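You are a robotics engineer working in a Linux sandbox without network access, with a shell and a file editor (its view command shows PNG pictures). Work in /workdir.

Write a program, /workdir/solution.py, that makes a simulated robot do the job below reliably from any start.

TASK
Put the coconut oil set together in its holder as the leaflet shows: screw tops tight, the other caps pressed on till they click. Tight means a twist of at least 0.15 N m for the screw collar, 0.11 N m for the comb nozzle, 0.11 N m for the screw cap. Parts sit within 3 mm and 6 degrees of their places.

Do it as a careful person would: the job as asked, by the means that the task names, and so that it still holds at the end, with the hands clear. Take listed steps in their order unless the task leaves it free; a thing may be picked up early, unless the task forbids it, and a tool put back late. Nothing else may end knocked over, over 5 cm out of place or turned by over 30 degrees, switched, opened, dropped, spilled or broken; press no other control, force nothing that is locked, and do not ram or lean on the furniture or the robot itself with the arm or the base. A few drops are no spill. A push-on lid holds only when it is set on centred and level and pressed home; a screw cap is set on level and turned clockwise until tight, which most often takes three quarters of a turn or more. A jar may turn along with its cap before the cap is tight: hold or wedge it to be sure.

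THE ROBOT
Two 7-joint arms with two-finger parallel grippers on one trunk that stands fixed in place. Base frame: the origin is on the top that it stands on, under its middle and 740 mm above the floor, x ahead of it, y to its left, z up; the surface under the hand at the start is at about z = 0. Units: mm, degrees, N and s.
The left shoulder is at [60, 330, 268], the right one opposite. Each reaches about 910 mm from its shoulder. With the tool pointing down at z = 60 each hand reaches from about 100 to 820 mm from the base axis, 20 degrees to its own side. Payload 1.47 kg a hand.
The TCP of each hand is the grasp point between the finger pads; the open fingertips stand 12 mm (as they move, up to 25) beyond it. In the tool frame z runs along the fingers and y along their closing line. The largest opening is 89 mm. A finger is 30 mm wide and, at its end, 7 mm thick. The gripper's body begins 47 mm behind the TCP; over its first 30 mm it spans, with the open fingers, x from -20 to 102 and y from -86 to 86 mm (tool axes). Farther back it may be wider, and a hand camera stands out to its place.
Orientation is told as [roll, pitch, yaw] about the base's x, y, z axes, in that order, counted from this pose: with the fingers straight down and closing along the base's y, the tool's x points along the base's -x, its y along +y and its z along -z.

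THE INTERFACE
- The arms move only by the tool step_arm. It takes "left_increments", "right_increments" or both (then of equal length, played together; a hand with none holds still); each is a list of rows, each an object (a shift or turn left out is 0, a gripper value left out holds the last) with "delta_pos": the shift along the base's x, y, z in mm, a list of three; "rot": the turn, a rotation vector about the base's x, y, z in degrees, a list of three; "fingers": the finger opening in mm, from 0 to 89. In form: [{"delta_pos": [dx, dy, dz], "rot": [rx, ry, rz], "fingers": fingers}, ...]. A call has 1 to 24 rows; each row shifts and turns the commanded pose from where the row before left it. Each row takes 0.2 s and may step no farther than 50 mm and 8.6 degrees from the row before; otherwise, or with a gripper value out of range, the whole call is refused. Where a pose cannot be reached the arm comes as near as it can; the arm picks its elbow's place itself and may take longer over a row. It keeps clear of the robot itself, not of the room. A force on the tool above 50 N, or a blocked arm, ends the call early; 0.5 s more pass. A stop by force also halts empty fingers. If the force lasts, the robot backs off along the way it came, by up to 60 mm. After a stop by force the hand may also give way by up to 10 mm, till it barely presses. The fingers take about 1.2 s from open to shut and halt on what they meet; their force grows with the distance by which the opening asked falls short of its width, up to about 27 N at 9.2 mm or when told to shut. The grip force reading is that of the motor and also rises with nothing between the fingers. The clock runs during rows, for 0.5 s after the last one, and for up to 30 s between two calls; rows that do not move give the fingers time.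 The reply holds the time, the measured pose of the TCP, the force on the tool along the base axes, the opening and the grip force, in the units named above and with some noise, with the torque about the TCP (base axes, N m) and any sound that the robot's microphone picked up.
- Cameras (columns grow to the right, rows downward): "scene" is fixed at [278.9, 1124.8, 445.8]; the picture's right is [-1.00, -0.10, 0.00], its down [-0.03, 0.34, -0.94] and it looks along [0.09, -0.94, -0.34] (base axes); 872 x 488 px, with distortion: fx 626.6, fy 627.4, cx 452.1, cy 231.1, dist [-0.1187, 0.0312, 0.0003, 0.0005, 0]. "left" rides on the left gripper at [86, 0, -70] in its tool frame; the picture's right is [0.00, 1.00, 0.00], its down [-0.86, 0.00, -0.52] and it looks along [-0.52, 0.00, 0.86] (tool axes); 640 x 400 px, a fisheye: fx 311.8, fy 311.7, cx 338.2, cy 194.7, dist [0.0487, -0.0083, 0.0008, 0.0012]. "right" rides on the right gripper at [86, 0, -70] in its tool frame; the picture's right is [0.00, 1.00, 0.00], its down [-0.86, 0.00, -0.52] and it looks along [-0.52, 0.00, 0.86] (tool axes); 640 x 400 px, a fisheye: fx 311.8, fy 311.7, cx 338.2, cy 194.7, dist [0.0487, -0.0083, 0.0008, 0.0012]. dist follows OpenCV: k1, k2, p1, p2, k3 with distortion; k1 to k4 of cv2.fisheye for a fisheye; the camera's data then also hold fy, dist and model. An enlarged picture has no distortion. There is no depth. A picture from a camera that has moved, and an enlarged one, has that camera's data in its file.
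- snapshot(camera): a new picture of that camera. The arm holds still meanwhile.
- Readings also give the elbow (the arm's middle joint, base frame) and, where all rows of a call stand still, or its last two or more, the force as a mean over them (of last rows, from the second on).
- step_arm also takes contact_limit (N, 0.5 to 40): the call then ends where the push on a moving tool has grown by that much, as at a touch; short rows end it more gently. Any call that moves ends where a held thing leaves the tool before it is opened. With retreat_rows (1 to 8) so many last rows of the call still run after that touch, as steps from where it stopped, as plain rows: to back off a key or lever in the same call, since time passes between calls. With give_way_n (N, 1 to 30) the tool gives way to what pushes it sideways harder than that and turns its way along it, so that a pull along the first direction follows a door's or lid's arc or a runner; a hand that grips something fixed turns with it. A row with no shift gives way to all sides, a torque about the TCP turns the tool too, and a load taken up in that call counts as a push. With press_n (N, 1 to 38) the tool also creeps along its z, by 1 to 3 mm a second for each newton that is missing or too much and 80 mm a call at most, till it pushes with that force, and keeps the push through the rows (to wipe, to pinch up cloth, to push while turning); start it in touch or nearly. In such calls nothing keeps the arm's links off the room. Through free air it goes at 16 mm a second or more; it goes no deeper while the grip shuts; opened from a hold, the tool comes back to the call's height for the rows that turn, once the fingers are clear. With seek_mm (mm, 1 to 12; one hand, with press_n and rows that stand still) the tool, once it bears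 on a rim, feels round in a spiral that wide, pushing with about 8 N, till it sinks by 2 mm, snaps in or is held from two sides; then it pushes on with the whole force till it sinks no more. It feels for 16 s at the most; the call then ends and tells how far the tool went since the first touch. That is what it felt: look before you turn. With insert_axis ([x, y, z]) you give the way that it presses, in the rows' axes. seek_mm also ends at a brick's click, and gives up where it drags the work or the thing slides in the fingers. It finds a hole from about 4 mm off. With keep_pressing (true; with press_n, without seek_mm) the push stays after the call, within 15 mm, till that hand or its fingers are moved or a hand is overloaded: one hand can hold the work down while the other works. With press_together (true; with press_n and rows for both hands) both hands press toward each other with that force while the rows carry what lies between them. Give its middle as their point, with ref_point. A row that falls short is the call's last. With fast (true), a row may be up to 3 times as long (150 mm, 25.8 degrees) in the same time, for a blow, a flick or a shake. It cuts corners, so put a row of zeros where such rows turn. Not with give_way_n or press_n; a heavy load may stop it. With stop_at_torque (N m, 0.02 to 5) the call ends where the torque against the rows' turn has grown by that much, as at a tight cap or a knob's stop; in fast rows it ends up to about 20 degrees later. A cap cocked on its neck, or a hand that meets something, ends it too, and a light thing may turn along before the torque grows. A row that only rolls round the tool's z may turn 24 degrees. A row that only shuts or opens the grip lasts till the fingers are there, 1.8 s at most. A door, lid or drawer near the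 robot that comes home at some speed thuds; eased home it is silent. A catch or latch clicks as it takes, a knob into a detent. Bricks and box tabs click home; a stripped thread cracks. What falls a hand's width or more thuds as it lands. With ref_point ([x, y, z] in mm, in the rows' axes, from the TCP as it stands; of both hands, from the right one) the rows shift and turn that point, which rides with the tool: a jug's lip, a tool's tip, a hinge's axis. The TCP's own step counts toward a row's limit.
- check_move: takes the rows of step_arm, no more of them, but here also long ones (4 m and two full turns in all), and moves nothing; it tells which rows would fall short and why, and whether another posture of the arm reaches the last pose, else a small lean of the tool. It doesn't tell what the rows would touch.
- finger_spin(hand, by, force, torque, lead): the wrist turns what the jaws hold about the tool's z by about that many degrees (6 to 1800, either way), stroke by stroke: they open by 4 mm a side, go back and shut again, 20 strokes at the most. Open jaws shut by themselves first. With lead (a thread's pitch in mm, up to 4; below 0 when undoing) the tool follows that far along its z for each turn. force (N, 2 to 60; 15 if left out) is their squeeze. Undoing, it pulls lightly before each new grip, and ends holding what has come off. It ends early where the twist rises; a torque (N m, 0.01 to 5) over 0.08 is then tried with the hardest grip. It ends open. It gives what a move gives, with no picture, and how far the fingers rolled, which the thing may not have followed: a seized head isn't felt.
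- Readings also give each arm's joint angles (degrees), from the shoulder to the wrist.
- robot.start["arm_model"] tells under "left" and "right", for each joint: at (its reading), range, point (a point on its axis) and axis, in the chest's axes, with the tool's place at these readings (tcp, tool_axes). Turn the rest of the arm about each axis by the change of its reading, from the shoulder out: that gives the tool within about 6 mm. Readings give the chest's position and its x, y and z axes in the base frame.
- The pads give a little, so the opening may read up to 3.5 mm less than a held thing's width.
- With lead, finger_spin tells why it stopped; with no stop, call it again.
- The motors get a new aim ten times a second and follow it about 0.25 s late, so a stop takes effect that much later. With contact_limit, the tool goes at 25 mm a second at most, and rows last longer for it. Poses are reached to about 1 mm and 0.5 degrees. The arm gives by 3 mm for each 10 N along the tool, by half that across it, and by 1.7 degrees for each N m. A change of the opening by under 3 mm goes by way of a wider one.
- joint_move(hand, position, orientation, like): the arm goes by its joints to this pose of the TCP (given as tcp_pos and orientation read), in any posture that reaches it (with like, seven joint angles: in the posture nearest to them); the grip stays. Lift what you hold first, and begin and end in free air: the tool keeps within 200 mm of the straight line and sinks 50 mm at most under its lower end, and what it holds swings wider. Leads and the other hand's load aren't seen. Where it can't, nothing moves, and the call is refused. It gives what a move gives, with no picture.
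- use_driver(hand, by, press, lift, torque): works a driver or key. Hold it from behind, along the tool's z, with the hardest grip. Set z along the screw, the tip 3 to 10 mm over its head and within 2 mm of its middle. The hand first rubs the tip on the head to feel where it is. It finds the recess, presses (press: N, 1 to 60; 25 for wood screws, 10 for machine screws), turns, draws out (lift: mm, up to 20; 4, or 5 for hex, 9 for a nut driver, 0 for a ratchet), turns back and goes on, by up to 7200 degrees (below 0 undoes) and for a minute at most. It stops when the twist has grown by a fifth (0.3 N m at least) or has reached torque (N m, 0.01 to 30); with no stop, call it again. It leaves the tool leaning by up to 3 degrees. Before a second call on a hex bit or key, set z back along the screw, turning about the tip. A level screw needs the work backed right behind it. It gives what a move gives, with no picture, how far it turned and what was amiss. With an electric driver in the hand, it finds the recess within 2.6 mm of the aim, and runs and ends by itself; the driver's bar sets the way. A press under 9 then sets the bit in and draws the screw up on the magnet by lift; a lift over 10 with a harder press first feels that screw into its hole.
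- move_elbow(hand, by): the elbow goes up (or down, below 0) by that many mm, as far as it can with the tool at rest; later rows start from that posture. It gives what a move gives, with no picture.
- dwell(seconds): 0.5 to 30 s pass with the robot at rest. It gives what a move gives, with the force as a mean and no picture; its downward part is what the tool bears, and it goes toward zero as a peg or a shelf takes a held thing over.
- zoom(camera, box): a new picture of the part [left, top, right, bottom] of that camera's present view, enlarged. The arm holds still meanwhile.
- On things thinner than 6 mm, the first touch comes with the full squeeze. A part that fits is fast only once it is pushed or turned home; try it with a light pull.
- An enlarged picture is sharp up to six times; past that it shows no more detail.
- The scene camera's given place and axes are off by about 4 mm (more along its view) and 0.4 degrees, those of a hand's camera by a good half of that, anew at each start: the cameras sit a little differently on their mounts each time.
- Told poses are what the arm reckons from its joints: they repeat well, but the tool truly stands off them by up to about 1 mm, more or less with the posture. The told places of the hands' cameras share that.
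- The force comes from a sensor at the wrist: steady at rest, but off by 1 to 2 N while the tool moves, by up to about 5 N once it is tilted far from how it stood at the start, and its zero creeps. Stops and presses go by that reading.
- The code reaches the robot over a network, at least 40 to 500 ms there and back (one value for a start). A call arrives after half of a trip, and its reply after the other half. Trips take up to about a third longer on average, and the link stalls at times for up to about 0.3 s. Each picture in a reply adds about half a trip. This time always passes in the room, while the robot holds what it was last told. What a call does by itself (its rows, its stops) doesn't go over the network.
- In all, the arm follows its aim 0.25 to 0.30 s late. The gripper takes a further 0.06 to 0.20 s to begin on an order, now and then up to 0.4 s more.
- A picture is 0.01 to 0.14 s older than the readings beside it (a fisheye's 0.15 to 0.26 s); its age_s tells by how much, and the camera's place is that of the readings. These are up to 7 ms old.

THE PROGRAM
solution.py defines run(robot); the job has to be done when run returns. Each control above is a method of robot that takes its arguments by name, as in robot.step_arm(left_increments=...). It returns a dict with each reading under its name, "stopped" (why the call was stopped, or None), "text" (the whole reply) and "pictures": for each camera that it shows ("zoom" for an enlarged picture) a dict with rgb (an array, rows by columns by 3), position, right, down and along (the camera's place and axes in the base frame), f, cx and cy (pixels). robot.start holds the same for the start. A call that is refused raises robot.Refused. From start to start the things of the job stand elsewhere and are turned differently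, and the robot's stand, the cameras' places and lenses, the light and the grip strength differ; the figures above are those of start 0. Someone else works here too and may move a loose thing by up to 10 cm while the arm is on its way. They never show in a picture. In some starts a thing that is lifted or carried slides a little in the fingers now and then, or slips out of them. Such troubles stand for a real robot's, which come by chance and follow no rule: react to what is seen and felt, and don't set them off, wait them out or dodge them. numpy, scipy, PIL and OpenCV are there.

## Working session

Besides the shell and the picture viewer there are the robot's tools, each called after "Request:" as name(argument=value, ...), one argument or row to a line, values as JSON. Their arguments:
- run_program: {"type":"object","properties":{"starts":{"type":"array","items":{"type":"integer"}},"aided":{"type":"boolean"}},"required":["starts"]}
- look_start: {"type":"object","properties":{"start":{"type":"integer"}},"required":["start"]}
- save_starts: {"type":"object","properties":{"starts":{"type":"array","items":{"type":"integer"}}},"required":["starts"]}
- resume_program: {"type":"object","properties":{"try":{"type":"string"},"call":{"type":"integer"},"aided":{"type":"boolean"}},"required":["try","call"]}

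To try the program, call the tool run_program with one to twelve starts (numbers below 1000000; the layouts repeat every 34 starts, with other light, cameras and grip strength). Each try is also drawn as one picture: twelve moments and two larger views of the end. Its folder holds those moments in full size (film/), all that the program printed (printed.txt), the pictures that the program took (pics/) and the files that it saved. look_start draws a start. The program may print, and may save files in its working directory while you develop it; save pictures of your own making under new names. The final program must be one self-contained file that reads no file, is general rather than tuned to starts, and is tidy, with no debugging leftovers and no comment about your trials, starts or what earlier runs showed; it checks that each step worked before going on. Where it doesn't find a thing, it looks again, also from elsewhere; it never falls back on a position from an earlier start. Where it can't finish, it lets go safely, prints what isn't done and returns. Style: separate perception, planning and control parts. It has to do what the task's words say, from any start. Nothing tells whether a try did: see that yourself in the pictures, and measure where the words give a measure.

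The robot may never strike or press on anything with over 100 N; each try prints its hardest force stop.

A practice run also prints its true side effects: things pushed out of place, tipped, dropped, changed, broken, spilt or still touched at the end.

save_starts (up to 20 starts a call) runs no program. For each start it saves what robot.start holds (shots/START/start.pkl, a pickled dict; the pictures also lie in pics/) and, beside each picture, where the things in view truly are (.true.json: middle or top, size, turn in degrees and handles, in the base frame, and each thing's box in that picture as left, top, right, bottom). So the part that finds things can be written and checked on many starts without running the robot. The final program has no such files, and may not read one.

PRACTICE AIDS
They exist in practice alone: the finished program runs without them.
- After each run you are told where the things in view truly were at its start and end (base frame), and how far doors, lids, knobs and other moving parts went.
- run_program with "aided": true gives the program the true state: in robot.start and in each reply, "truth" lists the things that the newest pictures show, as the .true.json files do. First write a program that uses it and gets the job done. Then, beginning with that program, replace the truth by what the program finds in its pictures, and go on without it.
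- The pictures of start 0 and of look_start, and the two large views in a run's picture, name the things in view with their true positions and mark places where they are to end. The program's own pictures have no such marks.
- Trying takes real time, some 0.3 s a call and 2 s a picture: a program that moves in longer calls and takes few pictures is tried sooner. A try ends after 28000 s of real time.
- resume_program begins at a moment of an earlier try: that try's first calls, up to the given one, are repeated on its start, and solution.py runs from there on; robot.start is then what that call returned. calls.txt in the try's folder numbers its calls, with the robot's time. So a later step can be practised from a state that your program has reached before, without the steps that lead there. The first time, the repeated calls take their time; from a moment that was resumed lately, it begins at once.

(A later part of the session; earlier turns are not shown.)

View /workdir/view/m1.png

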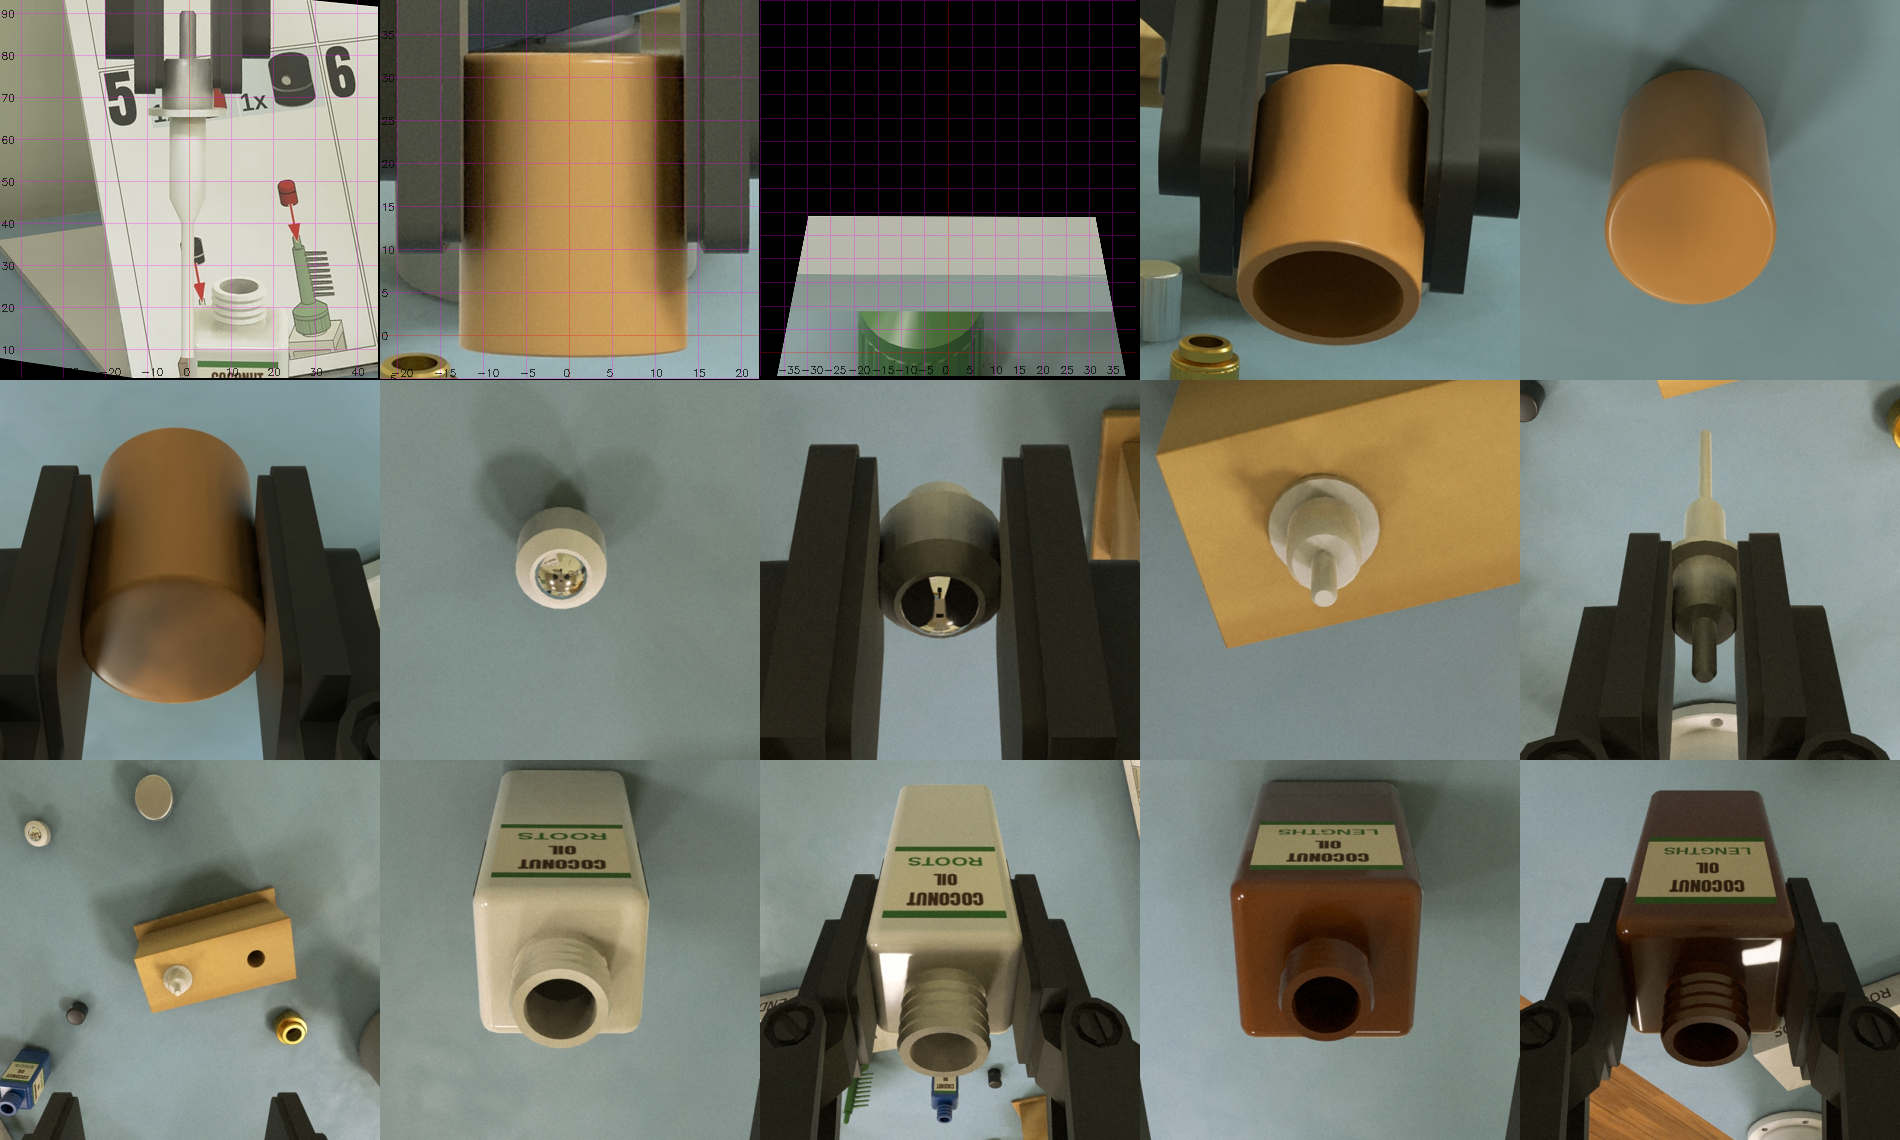

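View /workdir/view/m2.png

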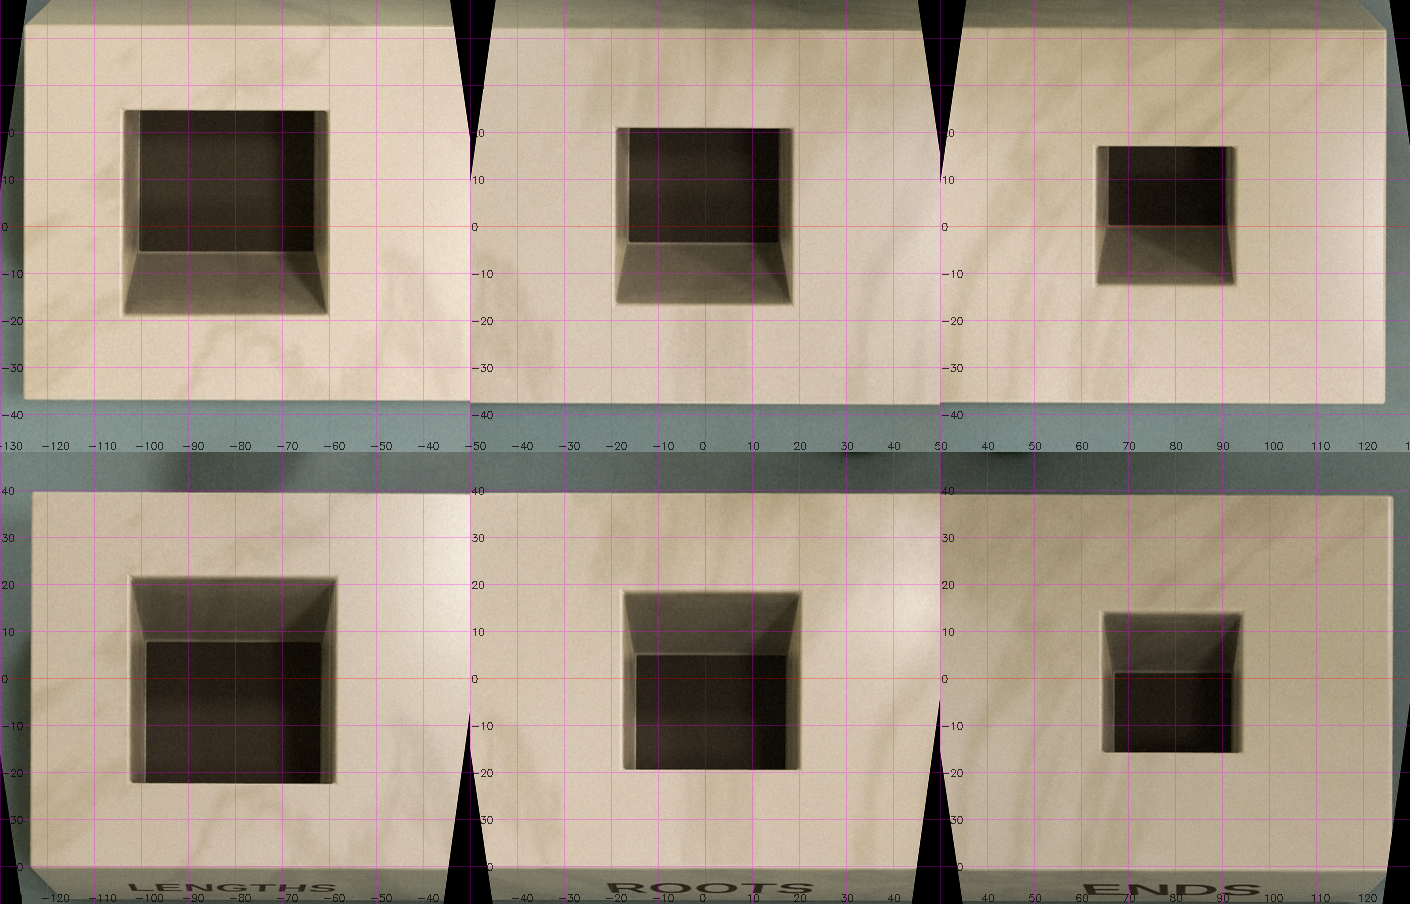

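```bash
cd /workdir && ls && wc -l src/* tools/*
```

```text
pics
runs
shots
solution.py
src
start0
tools
view
     12 src/00_head.py
    145 src/10_geometry.py
    134 src/20_robot.py
     54 src/30_camera.py
    164 src/50_planning.py
     98 src/60_control.py
      0 tools/__pycache__
     45 tools/aid.py
      6 tools/build.py
     12 tools/dev.py
     40 tools/exp.py
     30 tools/kin0.py
     49 tools/lib0.py
     16 tools/montage.py
     18 tools/ortho.py
     18 tools/rectify.py
      2 tools/shape.py
     17 tools/side.py
    860 totalwc: tools/__pycache__: Is a directory
```

```bash
cd /workdir && cat src/00_head.py src/10_geometry.py src/20_robot.py src/30_camera.py
```

```text
"""Puts the coconut oil set together in its holder."""

import functools
import heapq
import itertools

import cv2
import numpy as np
from scipy import ndimage
from scipy.optimize import least_squares, minimize
from scipy.spatial import ConvexHull
from scipy.spatial.transform import Rotation


# ======================================================================================
# Geometry
# ======================================================================================

UP = np.array([0.0, 0.0, 1.0])
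FINGERS_DOWN = np.diag([-1.0, 1.0, -1.0])


def unit(v):
    v = np.asarray(v, float)
    return v / (np.linalg.norm(v, axis=-1, keepdims=True) + 1e-12)


def wrap(angle, period=360.0):
    return (angle + period / 2) % period - period / 2


def heading(v):
    return np.degrees(np.arctan2(v[..., 1], v[..., 0]))


def level(angle):
    """The horizontal unit vector with this heading."""
    return np.array([np.cos(np.radians(angle)), np.sin(np.radians(angle)), 0.0])


def turn(vector):
    """The rotation matrix of a rotation vector in degrees."""
    return Rotation.from_rotvec(vector, degrees=True).as_matrix()


def turn_vector(matrix):
    return Rotation.from_matrix(matrix).as_rotvec(degrees=True)


class Pose:
    """A rigid placement; `a @ b` chains two of them, `a @ points` moves points."""

    def __init__(self, p=(0, 0, 0), R=None):
        self.p = np.array(p, float)
        self.R = np.eye(3) if R is None else np.array(R, float)

    @classmethod
    def upright(cls, p, yaw=0.0):
        return cls(p, turn(UP * yaw))

    @classmethod
    def tool(cls, p, facing, lean=0.0):
        """Fingers down with the camera towards `facing`; a lean > 0 lifts the camera."""
        return cls(p, turn(UP * (facing + 180)) @ turn([0, lean, 0]) @ FINGERS_DOWN)

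    @classmethod
    def from_reading(cls, position, orientation):
        return cls(position, Rotation.from_euler("xyz", orientation, degrees=True).as_matrix() @ FINGERS_DOWN)

    def reading(self):
        return self.p.tolist(), Rotation.from_matrix(self.R @ FINGERS_DOWN).as_euler("xyz", degrees=True).tolist()

    def __matmul__(self, other):
        if isinstance(other, Pose):
            return Pose(self.R @ other.p + self.p, self.R @ other.R)
        return np.asarray(other, float) @ self.R.T + self.p

    def inverse(self):
        return Pose(-self.R.T @ self.p, self.R.T)

    def shifted(self, by):
        return Pose(self.p + by, self.R)

    def turned(self, vector, about):
        rotation = turn(vector)
        return Pose(about + rotation @ (self.p - about), rotation @ self.R)

    @property
    def yaw(self):
        return float(heading(self.R[:, 0]))

    @property
    def tilt(self):
        return float(np.degrees(np.arccos(np.clip(self.R[2, 2], -1, 1))))


class Box:
    """A box that stands on its pose's origin."""

    def __init__(self, pose, size, pad=0.0):
        self.half = np.array(size, float) / 2
        self.pose, self.pad = pose @ Pose(UP * self.half[2]), pad

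    def distance(self, points):
        d = np.abs((points - self.pose.p) @ self.pose.R) - self.half
        return np.linalg.norm(np.maximum(d, 0), axis=-1) + np.minimum(d.max(-1), 0) - self.pad

    def outline(self):
        return self.pose @ (np.array(list(itertools.product((-1, 1), repeat=3))) * self.half)


class Cylinder:
    """A cylinder round its pose's z, between two heights."""

    def __init__(self, pose, radius, low, high, pad=0.0):
        self.pose, self.radius, self.low, self.high, self.pad = pose, radius, low, high, pad

    def distance(self, points):
        local = (points - self.pose.p) @ self.pose.R
        out = np.hypot(local[..., 0], local[..., 1]) - self.radius
        over = np.maximum(self.low - local[..., 2], local[..., 2] - self.high)
        return np.hypot(np.maximum(out, 0), np.maximum(over, 0)) + np.minimum(np.maximum(out, over), 0) - self.pad

    def outline(self):
        return self.pose @ [self.radius * level(a) + UP * z for z in (self.low, self.high) for a in range(0, 360, 30)]


class Capsule:
    def __init__(self, a, b, radius, pad=0.0):
        self.a, self.b, self.radius, self.pad = np.array(a, float), np.array(b, float), radius, pad

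    def distance(self, points):
        return segment_distance(points, self.a, self.b) - self.radius - self.pad

    def outline(self):
        ball = unit([v for v in itertools.product((-1, 0, 1), repeat=3) if any(v)]) * self.radius
        return np.vstack([self.a + ball, self.b + ball])


class Hull:
    """The convex hull of some corners."""

    def __init__(self, corners, pad=0.0):
        self.corners, self.pad = np.array(corners, float), pad
        self.faces = np.unique(ConvexHull(self.corners).equations.round(6), axis=0)

    def distance(self, points):
        return (points @ self.faces[:, :3].T + self.faces[:, 3]).max(-1) - self.pad

    def outline(self):
        return self.corners


def segment_distance(points, a, b):
    along, offset = b - a, points - a
    share = np.clip((offset * along).sum(-1) / ((along * along).sum(-1) + 1e-9), 0, 1)
    return np.linalg.norm(offset - share[..., None] * along, axis=-1)


# ======================================================================================
# The robot's own shape and kinematics
# ======================================================================================

HANDS = ("left", "right")
FULL_OPENING = 89.0
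PALM = -48.0
FINGER_HALF_WIDTH = 15.0
SELF_GAP = 12.0


def fingertip(opening):
    """How far the fingertips stand beyond the TCP; they swing on 55 mm links."""
    return float(np.sqrt(55.0 ** 2 - (opening / 2 - 9.0) ** 2) - 30.0)


@functools.lru_cache(maxsize=None)
def hand_balls(opening):
    """Balls (x, y, z, radius) that fill the gripper, in the tool frame."""
    tip, half = fingertip(opening), opening / 2
    pivot = np.array([half + 14, tip - 46])
    knuckle = np.array([np.interp(opening, [0, 40, 60, 89], [44, 62, 69, 78]),
                        np.interp(opening, [0, 40, 60, 89], [-42, -50, -57, -69])])
    balls = []
    for side in (-1, 1):
        balls += [(x, side * (half + 3.5), tip - z, 3.5) for x in (-12, -6, 0, 6, 12) for z in (3.5, 9)]
        balls += [(x, side * (half + 7.5), tip - z, 7.5) for x in (-9, 0, 9) for z in (17, 27, 37, 46)]
        balls += [(0, side * y, z, 10) for y, z in np.linspace(pivot, knuckle, 4)[1:]]
        balls += [(0, side * (knuckle[0] + 45) / 2, (knuckle[1] - 85) / 2, 10)]
        balls += [(x, side * y, PALM - 10, 10) for x in (-14, 14) for y in (8, 25, 42)]
        balls += [(0, side * 26, -80, 28), (0, side * 20, -105, 34), (0, side * 13, -132, 38)]
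        balls += [(-43, side * 7, z, 18) for z in (-96, -112)] + [(0, side * 44, -172, 14)]
    balls += [(0, 0, z, 40) for z in (-160, -190, -220, -250)] + [(93, 0, -85, 19)]
    balls += [(x, 0, z, 8) for x, z in np.linspace((42, -125), (78, -100), 4)]
    return np.array(balls, float)


def stand_solids(shoulders):
    """The mast between the arms and the arms' fixed columns."""
    mast = Pose((0, 10, 0))
    solids = [Cylinder(mast, 52, 0, 52, SELF_GAP), Cylinder(mast, 40, 0, 80, SELF_GAP),
              Box(mast.shifted([-20, 0, 76]), (194, 66, 26), SELF_GAP),
              Cylinder(mast.shifted([-80, 0, 0]), 38, 76, 114, SELF_GAP),
              Capsule((-12, 10, 98), (-230, 10, 990), 20, SELF_GAP)]
    for x, y, _ in shoulders:
        foot = Pose((x, y, 0))
        solids += [Cylinder(foot, 49, 0, 230, SELF_GAP), Cylinder(foot, 64, 0, 12, SELF_GAP),
                   Box(foot.shifted([-75, 0, 5]), (64, 56, 38), SELF_GAP)]
    return solids


class Chain:
    """One arm's kinematics; joint angles come in batches, one posture a row."""

    def __init__(self, model, chest):
        self.at = np.array(model["at"], float)
        self.low, self.high = np.array(model["range"], float).T
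        self.points = chest @ model["point"]
        self.axes = unit(model["axis"]) @ chest.R.T
        self.tool = chest @ Pose(model["tcp"], Rotation.from_matrix(np.transpose(model["tool_axes"])).as_matrix())
        self.skews = np.array([np.cross(np.eye(3), axis) for axis in self.axes])
        self.shoulder = self.points[0]
        self.sense = float(np.sign(self.axes[0, 2]))

    def forward(self, q):
        """The tool's positions and axes, and a point on and the axis of every joint."""
        angles = np.radians(np.atleast_2d(q) - self.at)[..., None, None]
        R, t = np.tile(np.eye(3), (len(angles), 1, 1)), np.zeros((len(angles), 3))
        points, axes = [], []
        for i, skew in enumerate(self.skews):
            points.append(R @ self.points[i] + t)
            axes.append(R @ self.axes[i])
            R = R @ (np.eye(3) + np.sin(angles[:, i]) * skew + (1 - np.cos(angles[:, i])) * (skew @ skew))
            t = points[-1] - R @ self.points[i]
        return R @ self.tool.p + t, R @ self.tool.R, np.stack(points, 1), np.stack(axes, 1)

    def pose(self, q):
        p, R = self.forward(q)[:2]
        return Pose(p[0], R[0])

    def solve(self, p, R, seeds, rounds=25):
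        """The postures nearest to the seeds that bring the tool to p and R, and which do."""
        q = np.array(np.atleast_2d(seeds), float)
        for done in range(rounds + 1):
            at, axes_now, points, axes = self.forward(q)
            miss = np.c_[(p - at) / 300, Rotation.from_matrix(R @ axes_now.transpose(0, 2, 1)).as_rotvec()]
            reached = np.linalg.norm(miss, axis=1) < 1e-3
            if done == rounds or reached.all():
                return q, reached
            J = np.concatenate([np.cross(axes, at[:, None] - points) / 300, axes], 2)
            step = np.degrees(J @ np.linalg.solve(J.transpose(0, 2, 1) @ J + 2e-4 * np.eye(6), miss[..., None]))[..., 0]
            q = np.clip(q + step * np.minimum(1, 20 / (np.abs(step).max(1, keepdims=True) + 1e-9)),
                        self.low + 4, self.high - 4)

    def seed(self, pose, swing=0.0):
        """A first guess with the elbow up, or swung to one side."""
        wrist = pose.p - 247 * pose.R[:, 2] - self.shoulder
        azimuth = heading(wrist)
        outward, rise = np.hypot(*wrist[:2]) - 76, wrist[2]
        span = np.clip(np.hypot(outward, rise), 150, 640)
        lean = 90 - np.degrees(np.arctan2(rise, outward) + np.arccos((298 ** 2 + span ** 2 - 351 ** 2) / (596 * span)))
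        bend = 180 - np.degrees(np.arccos((298 ** 2 + 351 ** 2 - span ** 2) / (596 * 351)))
        q = np.array([0, lean - 10, 0, min(bend + 23, 176), 0, 167 - lean - bend, 0], float)
        facing = heading(np.cross(pose.R[:, 1], -UP))
        q[[0, 2, 6]] = self.sense * np.array([wrap(azimuth + swing), -swing, -wrap(facing - azimuth)])
        return np.clip(q, self.low + 4, self.high - 4)

    def links(self, q):
        """The tool's positions and axes, and the links as capsules (ends, ends, radii), shoulder first."""
        p, R, points, axes = self.forward(q)
        shoulder, elbow, wrist = points[:, 0], points[:, 3], points[:, 4]
        side, hinge, nod = self.sense * axes[:, 1], self.sense * axes[:, 3], axes[:, 5]
        upper, fore = unit(points[:, 2] - shoulder), axes[:, 4]
        fore = fore * np.sign(((wrist - elbow) * fore).sum(1, keepdims=True))
        corners = [shoulder - 16 * side, shoulder + 65 * side, shoulder + 65 * side + 110 * upper,
                   shoulder + 110 * upper, shoulder + 200 * upper - 15 * hinge, elbow + 8 * hinge,
                   elbow - 80 * hinge, wrist - 270 * fore - 10 * hinge, wrist - 130 * fore, wrist - 28 * nod,
                   wrist + 28 * nod, p - 247 * R[:, :, 2]]
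        radii = np.array([52, 52, 50, 48, 48, 48, 50, 44, 44, 43, 41], float)
        corners = np.stack(corners, 1)
        return p, R, (corners[:, :-1], corners[:, 1:], radii)

    def solids(self, q, opening):
        """The whole arm in one posture, as an obstacle."""
        p, R, (starts, ends, radii) = self.links(q)
        tool = Pose(p[0], R[0])
        wide = max(52.0, opening / 2 + 45)
        hand = [((0, 0, -247), (0, 0, -80), 54), ((40, 0, -125), (93, 0, -85), 20), ((0, 0, -80), (0, 0, 10), 25),
                ((0, 25 - wide, -55), (0, wide - 25, -55), 28)]
        hand += [((0, y, -40), (0, y, 10), 18) for y in (-opening / 2 - 7, opening / 2 + 7)]
        return ([Capsule(a, b, r, SELF_GAP) for a, b, r in zip(starts[0], ends[0], radii)]
                + [Capsule(tool @ a, tool @ b, r, SELF_GAP) for a, b, r in hand])


# ======================================================================================
# Perception: pictures
# ======================================================================================

class Picture:
    """An image with its camera's pose and lens."""

    def __init__(self, data, pose=None):
        self.rgb = np.ascontiguousarray(data["rgb"][..., :3])
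        self.height, self.width = self.rgb.shape[:2]
        told = Rotation.from_matrix(np.transpose([data["right"], data["down"], data["along"]])).as_matrix()
        self.pose = pose or Pose(data["position"], told)
        self.focus = np.array([data["f"], data.get("fy", data["f"])])
        self.centre = np.array([data["cx"], data["cy"]])
        self.dist = np.array(data["dist"], float) if data.get("dist") is not None else None
        self.fisheye = data.get("model") == "fisheye"

    def project(self, points):
        """Pixels of points; points far outside the lens's field land far outside the image."""
        x, y, z = np.moveaxis((np.asarray(points, float) - self.pose.p) @ self.pose.R, -1, 0)
        off = np.hypot(x, y) + 1e-9
        angle = np.arctan2(off, z)
        if self.fisheye:
            near = np.minimum(angle, 1.4)
            radius = angle * (1 + np.polyval(np.r_[self.dist[3::-1], 0], near ** 2))
        else:
            radius = np.tan(np.minimum(angle, 1.5))
            if self.dist is not None:
                radius = radius * (1 + np.polyval([self.dist[4], self.dist[1], self.dist[0], 0], np.minimum(radius, 1) ** 2))
        return np.stack([x, y], -1) * (radius / off)[..., None] * self.focus + self.centre

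    def rays(self, pixels):
        """Unit directions of pixels."""
        flat = (np.asarray(pixels, float) - self.centre) / self.focus
        radius = np.linalg.norm(flat, axis=-1, keepdims=True) + 1e-9
        angles = np.linspace(0, 1.4 if self.fisheye else 1.3, 1500)
        table = (self.project(self.pose @ np.c_[np.sin(angles), 0 * angles, np.cos(angles)])[:, 0]
                 - self.centre[0]) / self.focus[0]
        angle = np.interp(radius, table, angles)
        return np.concatenate([flat / radius * np.sin(angle), np.cos(angle)], -1) @ self.pose.R.T

    def inside(self, pixels, border=0):
        return ((pixels >= border) & (pixels <= [self.width - 1 - border, self.height - 1 - border])).all(-1)

    def box_round(self, points, most=6.0):
        """The part of the view to enlarge so as to see these points."""
        pixels = self.project(points)
        size = np.array([self.width, self.height], float)
        half = np.maximum((pixels.max(0) - pixels.min(0)) / 2, size / most / 2)
        middle = (pixels.max(0) + pixels.min(0)) / 2
        low, high = np.clip(middle - half, 0, size - 8), np.clip(middle + half, 8, size)
        return [int(round(v)) for v in (*low, *high)]
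```

```bash
cd /workdir && cat src/50_planning.py src/60_control.py tools/aid.py tools/dev.py tools/build.py
```

```text
# ======================================================================================
# Planning
# ======================================================================================

TRAVEL_GAP = 18.0
LINK_SHARES = ((0, 0.0), (0, 1.0), (1, 0.5), (2, 0.0), (2, 0.5), (3, 0.0), (3, 0.5), (4, 0.0), (4, 0.5), (5, 0.0),
               (5, 0.5), (6, 0.0), (6, 0.5), (7, 0.0), (7, 0.33), (7, 0.67), (8, 0.0), (8, 0.33), (8, 0.67),
               (9, 0.0), (9, 1.0), (10, 0.5))


class Body:
    """One arm with its fingers at some opening and perhaps a load, among obstacles."""

    def __init__(self, chain, solids, opening, load=None):
        self.chain, self.solids = chain, solids
        self.balls = hand_balls(float(round(opening)))
        self.own = len(self.balls)
        if load is not None:
            self.balls = np.vstack([self.balls, load])
        self.link, self.share = np.array(LINK_SHARES).T
        self.link = self.link.astype(int)

    def hand_gap(self, p, R):
        """The room round the hand alone, for many tool poses."""
        centres = np.einsum("nij,mj->nmi", R, self.balls[:, :3]) + p[:, None]
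        radii = self.balls[:, 3]
        over_table = centres[..., 2] - radii + np.where(radii < 5, 30.0, -4.0)
        over_table[:, self.own:] = np.inf
        return np.minimum(over_table.min(1), self._least(centres, radii, self.solids))

    def gap(self, q):
        """The least distance between the arm and anything else, for many postures."""
        p, R, (starts, ends, radii) = self.chain.links(q)
        centres = starts[:, self.link] + self.share[:, None] * (ends - starts)[:, self.link]
        sizes = radii[self.link]
        others = [s for s in self.solids if s.distance(self.chain.shoulder - 100 * UP) > 0]
        gap = np.minimum(self.hand_gap(p, R), (centres[..., 2] - sizes).min(1) - 20)
        gap = np.minimum(gap, self._least(centres[:, self.link < 4], sizes[self.link < 4], others))
        gap = np.minimum(gap, self._least(centres[:, self.link >= 4], sizes[self.link >= 4], self.solids))
        big = self.balls[self.balls[:, 3] >= 7]
        far = np.concatenate([centres[:, self.link >= 8], np.einsum("nij,mj->nmi", R, big[:, :3]) + p[:, None]], 1)
        far_sizes = np.r_[sizes[self.link >= 8], big[:, 3]]
        for i in range(5):
            apart = segment_distance(far, starts[:, i, None], ends[:, i, None]) - far_sizes - radii[i] - SELF_GAP
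            gap = np.minimum(gap, apart.min(1))
        return gap

    @staticmethod
    def _least(centres, radii, solids, enough=60.0):
        middle = centres.mean(1)
        reach = (np.linalg.norm(centres - middle[:, None], axis=2) + radii).max(1)
        gap = np.full(len(centres), enough)
        for solid in solids:
            near = solid.distance(middle) - reach < gap
            if near.any():
                gap[near] = np.minimum(gap[near], (solid.distance(centres[near]) - radii).min(1))
        return gap

    def follow(self, tracks, swings=(0,)):
        """Tries every track of tool poses from several postures.

        Returns (score, gap, track's index, postures), best first, of those that can be followed.
        """
        p = np.array([[pose.p for pose in track] for track in tracks])
        R = np.array([[pose.R for pose in track] for track in tracks])
        room = self.hand_gap(p.reshape(-1, 3), R.reshape(-1, 3, 3)).reshape(len(tracks), -1).min(1)
        tries = [(i, swing) for i in np.flatnonzero(room > 0) for swing in swings]
        if not tries:
            return []
        index, swing = np.array(tries).T
        q = np.array([self.chain.seed(tracks[i][0], s) for i, s in tries])
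        fine, gap, postures = np.ones(len(q), bool), np.full(len(q), np.inf), []
        for k in range(p.shape[1]):
            q, reached = self.chain.solve(p[index, k], R[index, k], q)
            fine &= reached
            if postures:
                fine &= np.abs(q - postures[-1]).max(1) < 60
            if fine.any():
                gap[fine] = np.minimum(gap[fine], self.gap(q[fine]))
            fine &= gap > 0
            postures.append(q)
        postures = np.stack(postures, 1)
        slack = np.minimum(postures - self.chain.low, self.chain.high - postures).min(1)
        strain = np.maximum(0, [15, 10, 15, 8, 15, 15, 45] - slack).sum(1) + np.maximum(0, 45 - postures[:, :, 3].min(1))
        score = np.minimum(gap, 25) - 0.4 * strain - 0.1 * np.abs(swing) - 0.01 * np.abs(postures[:, 0, 6])
        return sorted(((score[i], gap[i], index[i], postures[i]) for i in np.flatnonzero(fine)), key=lambda o: -o[0])

    def sweep(self, a, b):
        """Postures close enough together to stand for the joint motion from a to b."""
        p, R = self.chain.forward(np.linspace(a, b, 7))[:2]
        marks = np.stack([p, p - 250 * R[:, :, 2], p + 100 * R[:, :, 0]])
        length = max(np.linalg.norm(np.diff(marks, axis=1), axis=2).sum(1).max(), 3 * np.abs(b - a)[:3].max())
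        return np.linspace(a, b, int(length / 14) + 3)

    def route(self, start, goal, up=None):
        """Postures to pass through from start to goal, or None; `up` (tool frame) is to stay upright."""
        nodes = [np.array(start, float), np.array(goal, float)]
        needs = np.minimum(self.gap(nodes) - 2, TRAVEL_GAP)

        def free(i, j):
            q = self.sweep(nodes[i], nodes[j])
            if up is not None and (self.chain.forward(q)[1] @ up)[:, 2].min() < 0.9:
                return False
            return self.gap(q).min() >= min(needs[i], needs[j])

        if free(0, 1):
            return nodes[1:]
        for thorough in (False, True):
            vias = self._vias(nodes[0], nodes[1], thorough)
            gaps = self.gap(vias)
            least = 6 if thorough else TRAVEL_GAP
            nodes = nodes[:2] + list(vias[gaps > least])
            needs = np.r_[needs[:2], np.minimum(gaps[gaps > least] - 2, least)]
            path = cheapest_path(np.array(nodes), free)
            if path:
                return [nodes[i] for i in path[1:]]
        return None

    def _vias(self, start, goal, thorough):
        """Postures above, inside and outside the two ends, and half way between them."""
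        shoulder, seeds, poses = self.chain.shoulder, [], []
        for q, other in ((start, goal), (goal, start), ((start + goal) / 2, goal)):
            here = self.chain.pose(q)
            out = (here.p - shoulder) * [1, 1, 0]
            azimuth, radius = heading(out), np.linalg.norm(out)
            roll = -self.chain.sense * np.array([q[6], other[6], 0])
            heights = (here.p[2] + 50, 250, 340, 430) if thorough else (230, 370)
            for height, reach in itertools.product(heights, (radius, 280, 400, 520) if thorough else (radius, 340)):
                for swerve in (0, -20, 20) if thorough else (0,):
                    p = (shoulder + reach * level(azimuth + swerve)) * [1, 1, 0] + UP * height
                    poses.append(Pose(p, turn(UP * swerve) @ here.R))
                    seeds.append(q)
                    if not swerve:
                        lean = np.degrees(np.arcsin(here.R[2, 0]))
                        poses += [Pose.tool(p, azimuth + r, lean) for r in roll]
                        seeds += [self.chain.seed(pose) for pose in poses[-3:]]
        q, reached = self.chain.solve(np.array([x.p for x in poses]), np.array([x.R for x in poses]), seeds)
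        return q[reached]


def cheapest_path(nodes, free, budget=500):
    """A* from node 0 to node 1 that tests an edge only when it comes to use it."""
    cost = np.linalg.norm((nodes[:, None] - nodes) * [1, 1, 0.6, 0.7, 0.4, 0.3, 0.25], axis=2)
    queue, came_from = [(0.0, 0.0, 0, 0)], {}
    while queue and budget > 0:
        _, spent, node, before = heapq.heappop(queue)
        if node in came_from:
            continue
        if node != before:
            budget -= 1
            if not free(before, node):
                continue
        came_from[node] = before
        if node == 1:
            path = [1]
            while path[-1]:
                path.append(came_from[path[-1]])
            return path[::-1]
        for other in set(range(len(nodes))) - set(came_from):
            total = spent + cost[node, other] + 15
            heapq.heappush(queue, (total + 2 * cost[other, 1], total, other, node))
    return None


# ======================================================================================
# Control
# ======================================================================================

class Trouble(Exception):
    """A step did not work; the caller may try it again."""


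class Link:
    """The robot, with its newest readings."""

    def __init__(self, robot):
        self.robot, self.state = robot, robot.start

    def call(self, name, **arguments):
        try:
            reply = getattr(self.robot, name)(**arguments)
        except self.robot.Refused as refusal:
            raise Trouble(f"{name} was refused: {refusal}") from None
        if "left_tcp_pos" in reply:
            self.state = reply
        return reply


class Arm:
    """One arm's motions."""

    def __init__(self, link, name):
        self.link, self.name = link, name
        chest = Pose(link.state["chest position"], np.transpose(link.state["chest axes"]))
        self.chain = Chain(link.state["arm_model"][name], chest)

    def reading(self, key):
        return np.array(self.link.state[f"{self.name}_{key}"], float)

    @property
    def pose(self):
        return Pose.from_reading(self.reading("tcp_pos"), self.reading("orientation"))

    @property
    def q(self):
        return self.reading("joint angles")

    @property
    def opening(self):
        return float(self.reading("opening"))

    def play(self, rows, **options):
        """Plays the rows; returns the last reply."""
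        for first in range(0, len(rows), 24):
            reply = self.link.call("step_arm", **{f"{self.name}_increments": rows[first:first + 24]}, **options)
            if reply["stopped"]:
                break
        return reply

    def rows_to(self, pose, step=30.0, step_turn=8.0):
        here = self.pose
        shift, rotation = pose.p - here.p, turn_vector(pose.R @ here.R.T)
        count = max(1, int(np.ceil(max(np.linalg.norm(shift) / step, np.linalg.norm(rotation) / step_turn))))
        return [{"delta_pos": (shift / count).tolist(), "rot": (rotation / count).tolist()}] * count

    def line(self, pose, step=30.0, **options):
        """A straight move that must not be stopped."""
        reply = self.play(self.rows_to(pose, step), **options)
        if reply["stopped"]:
            raise Trouble(f"the {self.name} hand was stopped on its way")
        if np.linalg.norm(self.pose.p - pose.p) > 6:
            raise Trouble(f"the {self.name} hand fell short of its aim")

    def settle(self, pose, within=0.2):
        """Goes to the pose and takes out what is left of the error."""
        for _ in range(5):
            here = self.pose
            if np.linalg.norm(here.p - pose.p) < within and np.linalg.norm(turn_vector(pose.R @ here.R.T)) < within:
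                break
            self.line(pose, 15.0)

    def fingers(self, opening):
        return self.play([{"fingers": float(np.clip(opening, 0, FULL_OPENING))}])

    def rest(self, seconds=0.5):
        return self.link.call("dwell", seconds=seconds)

    def joints(self, goal):
        """A joint move in hops short enough to be played as they are."""
        start = self.q
        p = self.chain.forward(np.linspace(start, goal, 9))[0]
        if segment_distance(p, p[0], p[-1]).max() > 110 or p[:, 2].min() < min(p[0, 2], p[-1, 2]) - 25:
            self.joints((start + goal) / 2)
            return self.joints(goal)
        position, orientation = self.chain.pose(goal).reading()
        reply = self.link.call("joint_move", hand=self.name, position=position, orientation=orientation,
                               like=np.asarray(goal).tolist())
        if reply["stopped"]:
            raise Trouble(f"the {self.name} arm was stopped on its way")
        return reply
import pickle, time
NAMES={'marble bottle holder':'holder','brown square bottle':'brown','white square bottle':'white','blue square bottle':'blue','pump':'pump','screw collar':'collar','pump button':'button','pump hood':'hood','comb nozzle':'nozzle','tip cap':'tip','roller ball insert':'roller','screw cap':'cap','leaflet':'leaflet'}
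def true_things(tr):
    if isinstance(tr,dict): tr=tr.get('things',tr)
    return {NAMES[t['name']]:t for t in tr}
def true_solids(T,skip=()):
    S=[]
    for n,t in T.items():
        if n in skip: continue
        c=t['centre']; P=Pose.upright([c[0],c[1],t['foot_top_z'][0]],t['yaw'])
        if n=='leaflet': S.append(Hull(P@[[x,y,z] for x in(-210,210) for y,z in((-97,0),(38,266),(45,266),(97,0))],8))
        elif n=='pump':
            P=Pose.upright([c[0],c[1],0],t['yaw']); S.append(Box(P@Pose([25,0,0]),(100,44,70),2)); S.append(Cylinder(P,10,0,91))
        elif n in('holder','brown','white','blue'): S.append(Box(P,t['size'],1))
        else: S.append(Cylinder(P,t['size'][0]/2+(4 if n=='nozzle' else 0),0,t['size'][2],1))
    y=round(T['leaflet']['yaw']/45)*45; P=Pose.upright(np.array(T['leaflet']['centre'])*[1,1,0],y)
    S.append(Box(P@Pose([0,150+500,-100]),(4000,1000,2000)))
    return S
class Aid:
    def __init__(s,robot):
        s.link=Link(robot); s.arms={h:Arm(s.link,h) for h in HANDS}; s.T=true_things(robot.start['truth']); s.out=[]
        s.mount={h:s.arms[h].pose.inverse()@Picture(robot.start['pictures'][h]).pose for h in HANDS}
    def body(s,h,opening=None,load=None,skip=()):
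        o=s.arms['left' if h=='right' else 'right']; a=s.arms[h]
        return Body(a.chain,true_solids(s.T,skip)+stand_solids([x.chain.shoulder for x in s.arms.values()])+o.chain.solids(o.q,o.opening),a.opening if opening is None else opening,load)
    def travel(s,h,q,load=None,skip=()):
        a=s.arms[h]; t=time.time(); r=s.body(h,None,load,skip).route(a.q,q)
        if r is None: raise Trouble('no route')
        for x in r: a.joints(x)
    def goto(s,h,pose,load=None,skip=()):
        o=s.body(h,None,load,skip).follow([[pose]],(0,-30,30))
        if not o: raise Trouble('unreachable')
        s.travel(h,o[0][3][0],load,skip)
    def keep(s,d,tag):
        d=dict(d); d['state']={k:v for k,v in s.link.state.items() if k not in('pictures','text')}; d['tag']=tag; s.out.append(d); return d
    def snap(s,c,tag=''):
        r=s.link.call('snapshot',camera=c)
        if 'truth' in r: s.T.update(true_things(r['truth']))
        return s.keep(r['pictures'][c],tag)
    def zoom(s,c,pts,tag='',most=6):
        p=Picture(s.link.robot.start['pictures'][c],None if c=='scene' else s.arms[c].pose@s.mount[c])
        r=s.link.call('zoom',camera=c,box=p.box_round(pts,most))
        if 'truth' in r: s.T.update(true_things(r['truth']))
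        return s.keep(r['pictures']['zoom'],tag)
    def save(s,n='data.pkl'): pickle.dump(s.out,open(n,'wb'))
import sys,glob,pickle,json,time
sys.path.insert(0,'/workdir/tools')
from montage import montage
for _f in sorted(glob.glob('/workdir/src/*.py')): exec(compile(open(_f).read(),_f,'exec'),globals())
np.set_printoptions(precision=2,suppress=True,linewidth=160)
def start(s): return pickle.load(open(f'/workdir/shots/{s}/start.pkl','rb'))
def truth(s):
    T={}
    for c in ('scene','left','right'):
        for t in json.load(open(f'/workdir/shots/{s}/pics/000_{c}.true.json'))['things']: T[t['name']]=t
    return T
LAYOUTS=[s for s in range(34) if s!=4]
import sys,glob,os
def source(): return ''.join(open(f).read() for f in sorted(glob.glob('/workdir/src/*.py')))
if __name__=='__main__':
    s=source()
    for f in sys.argv[1:]: s+='\n\n'+open(f).read()
    open('/workdir/solution.py','w').write(s); compile(s,'solution.py','exec'); print(len(s.splitlines()),'lines')
```

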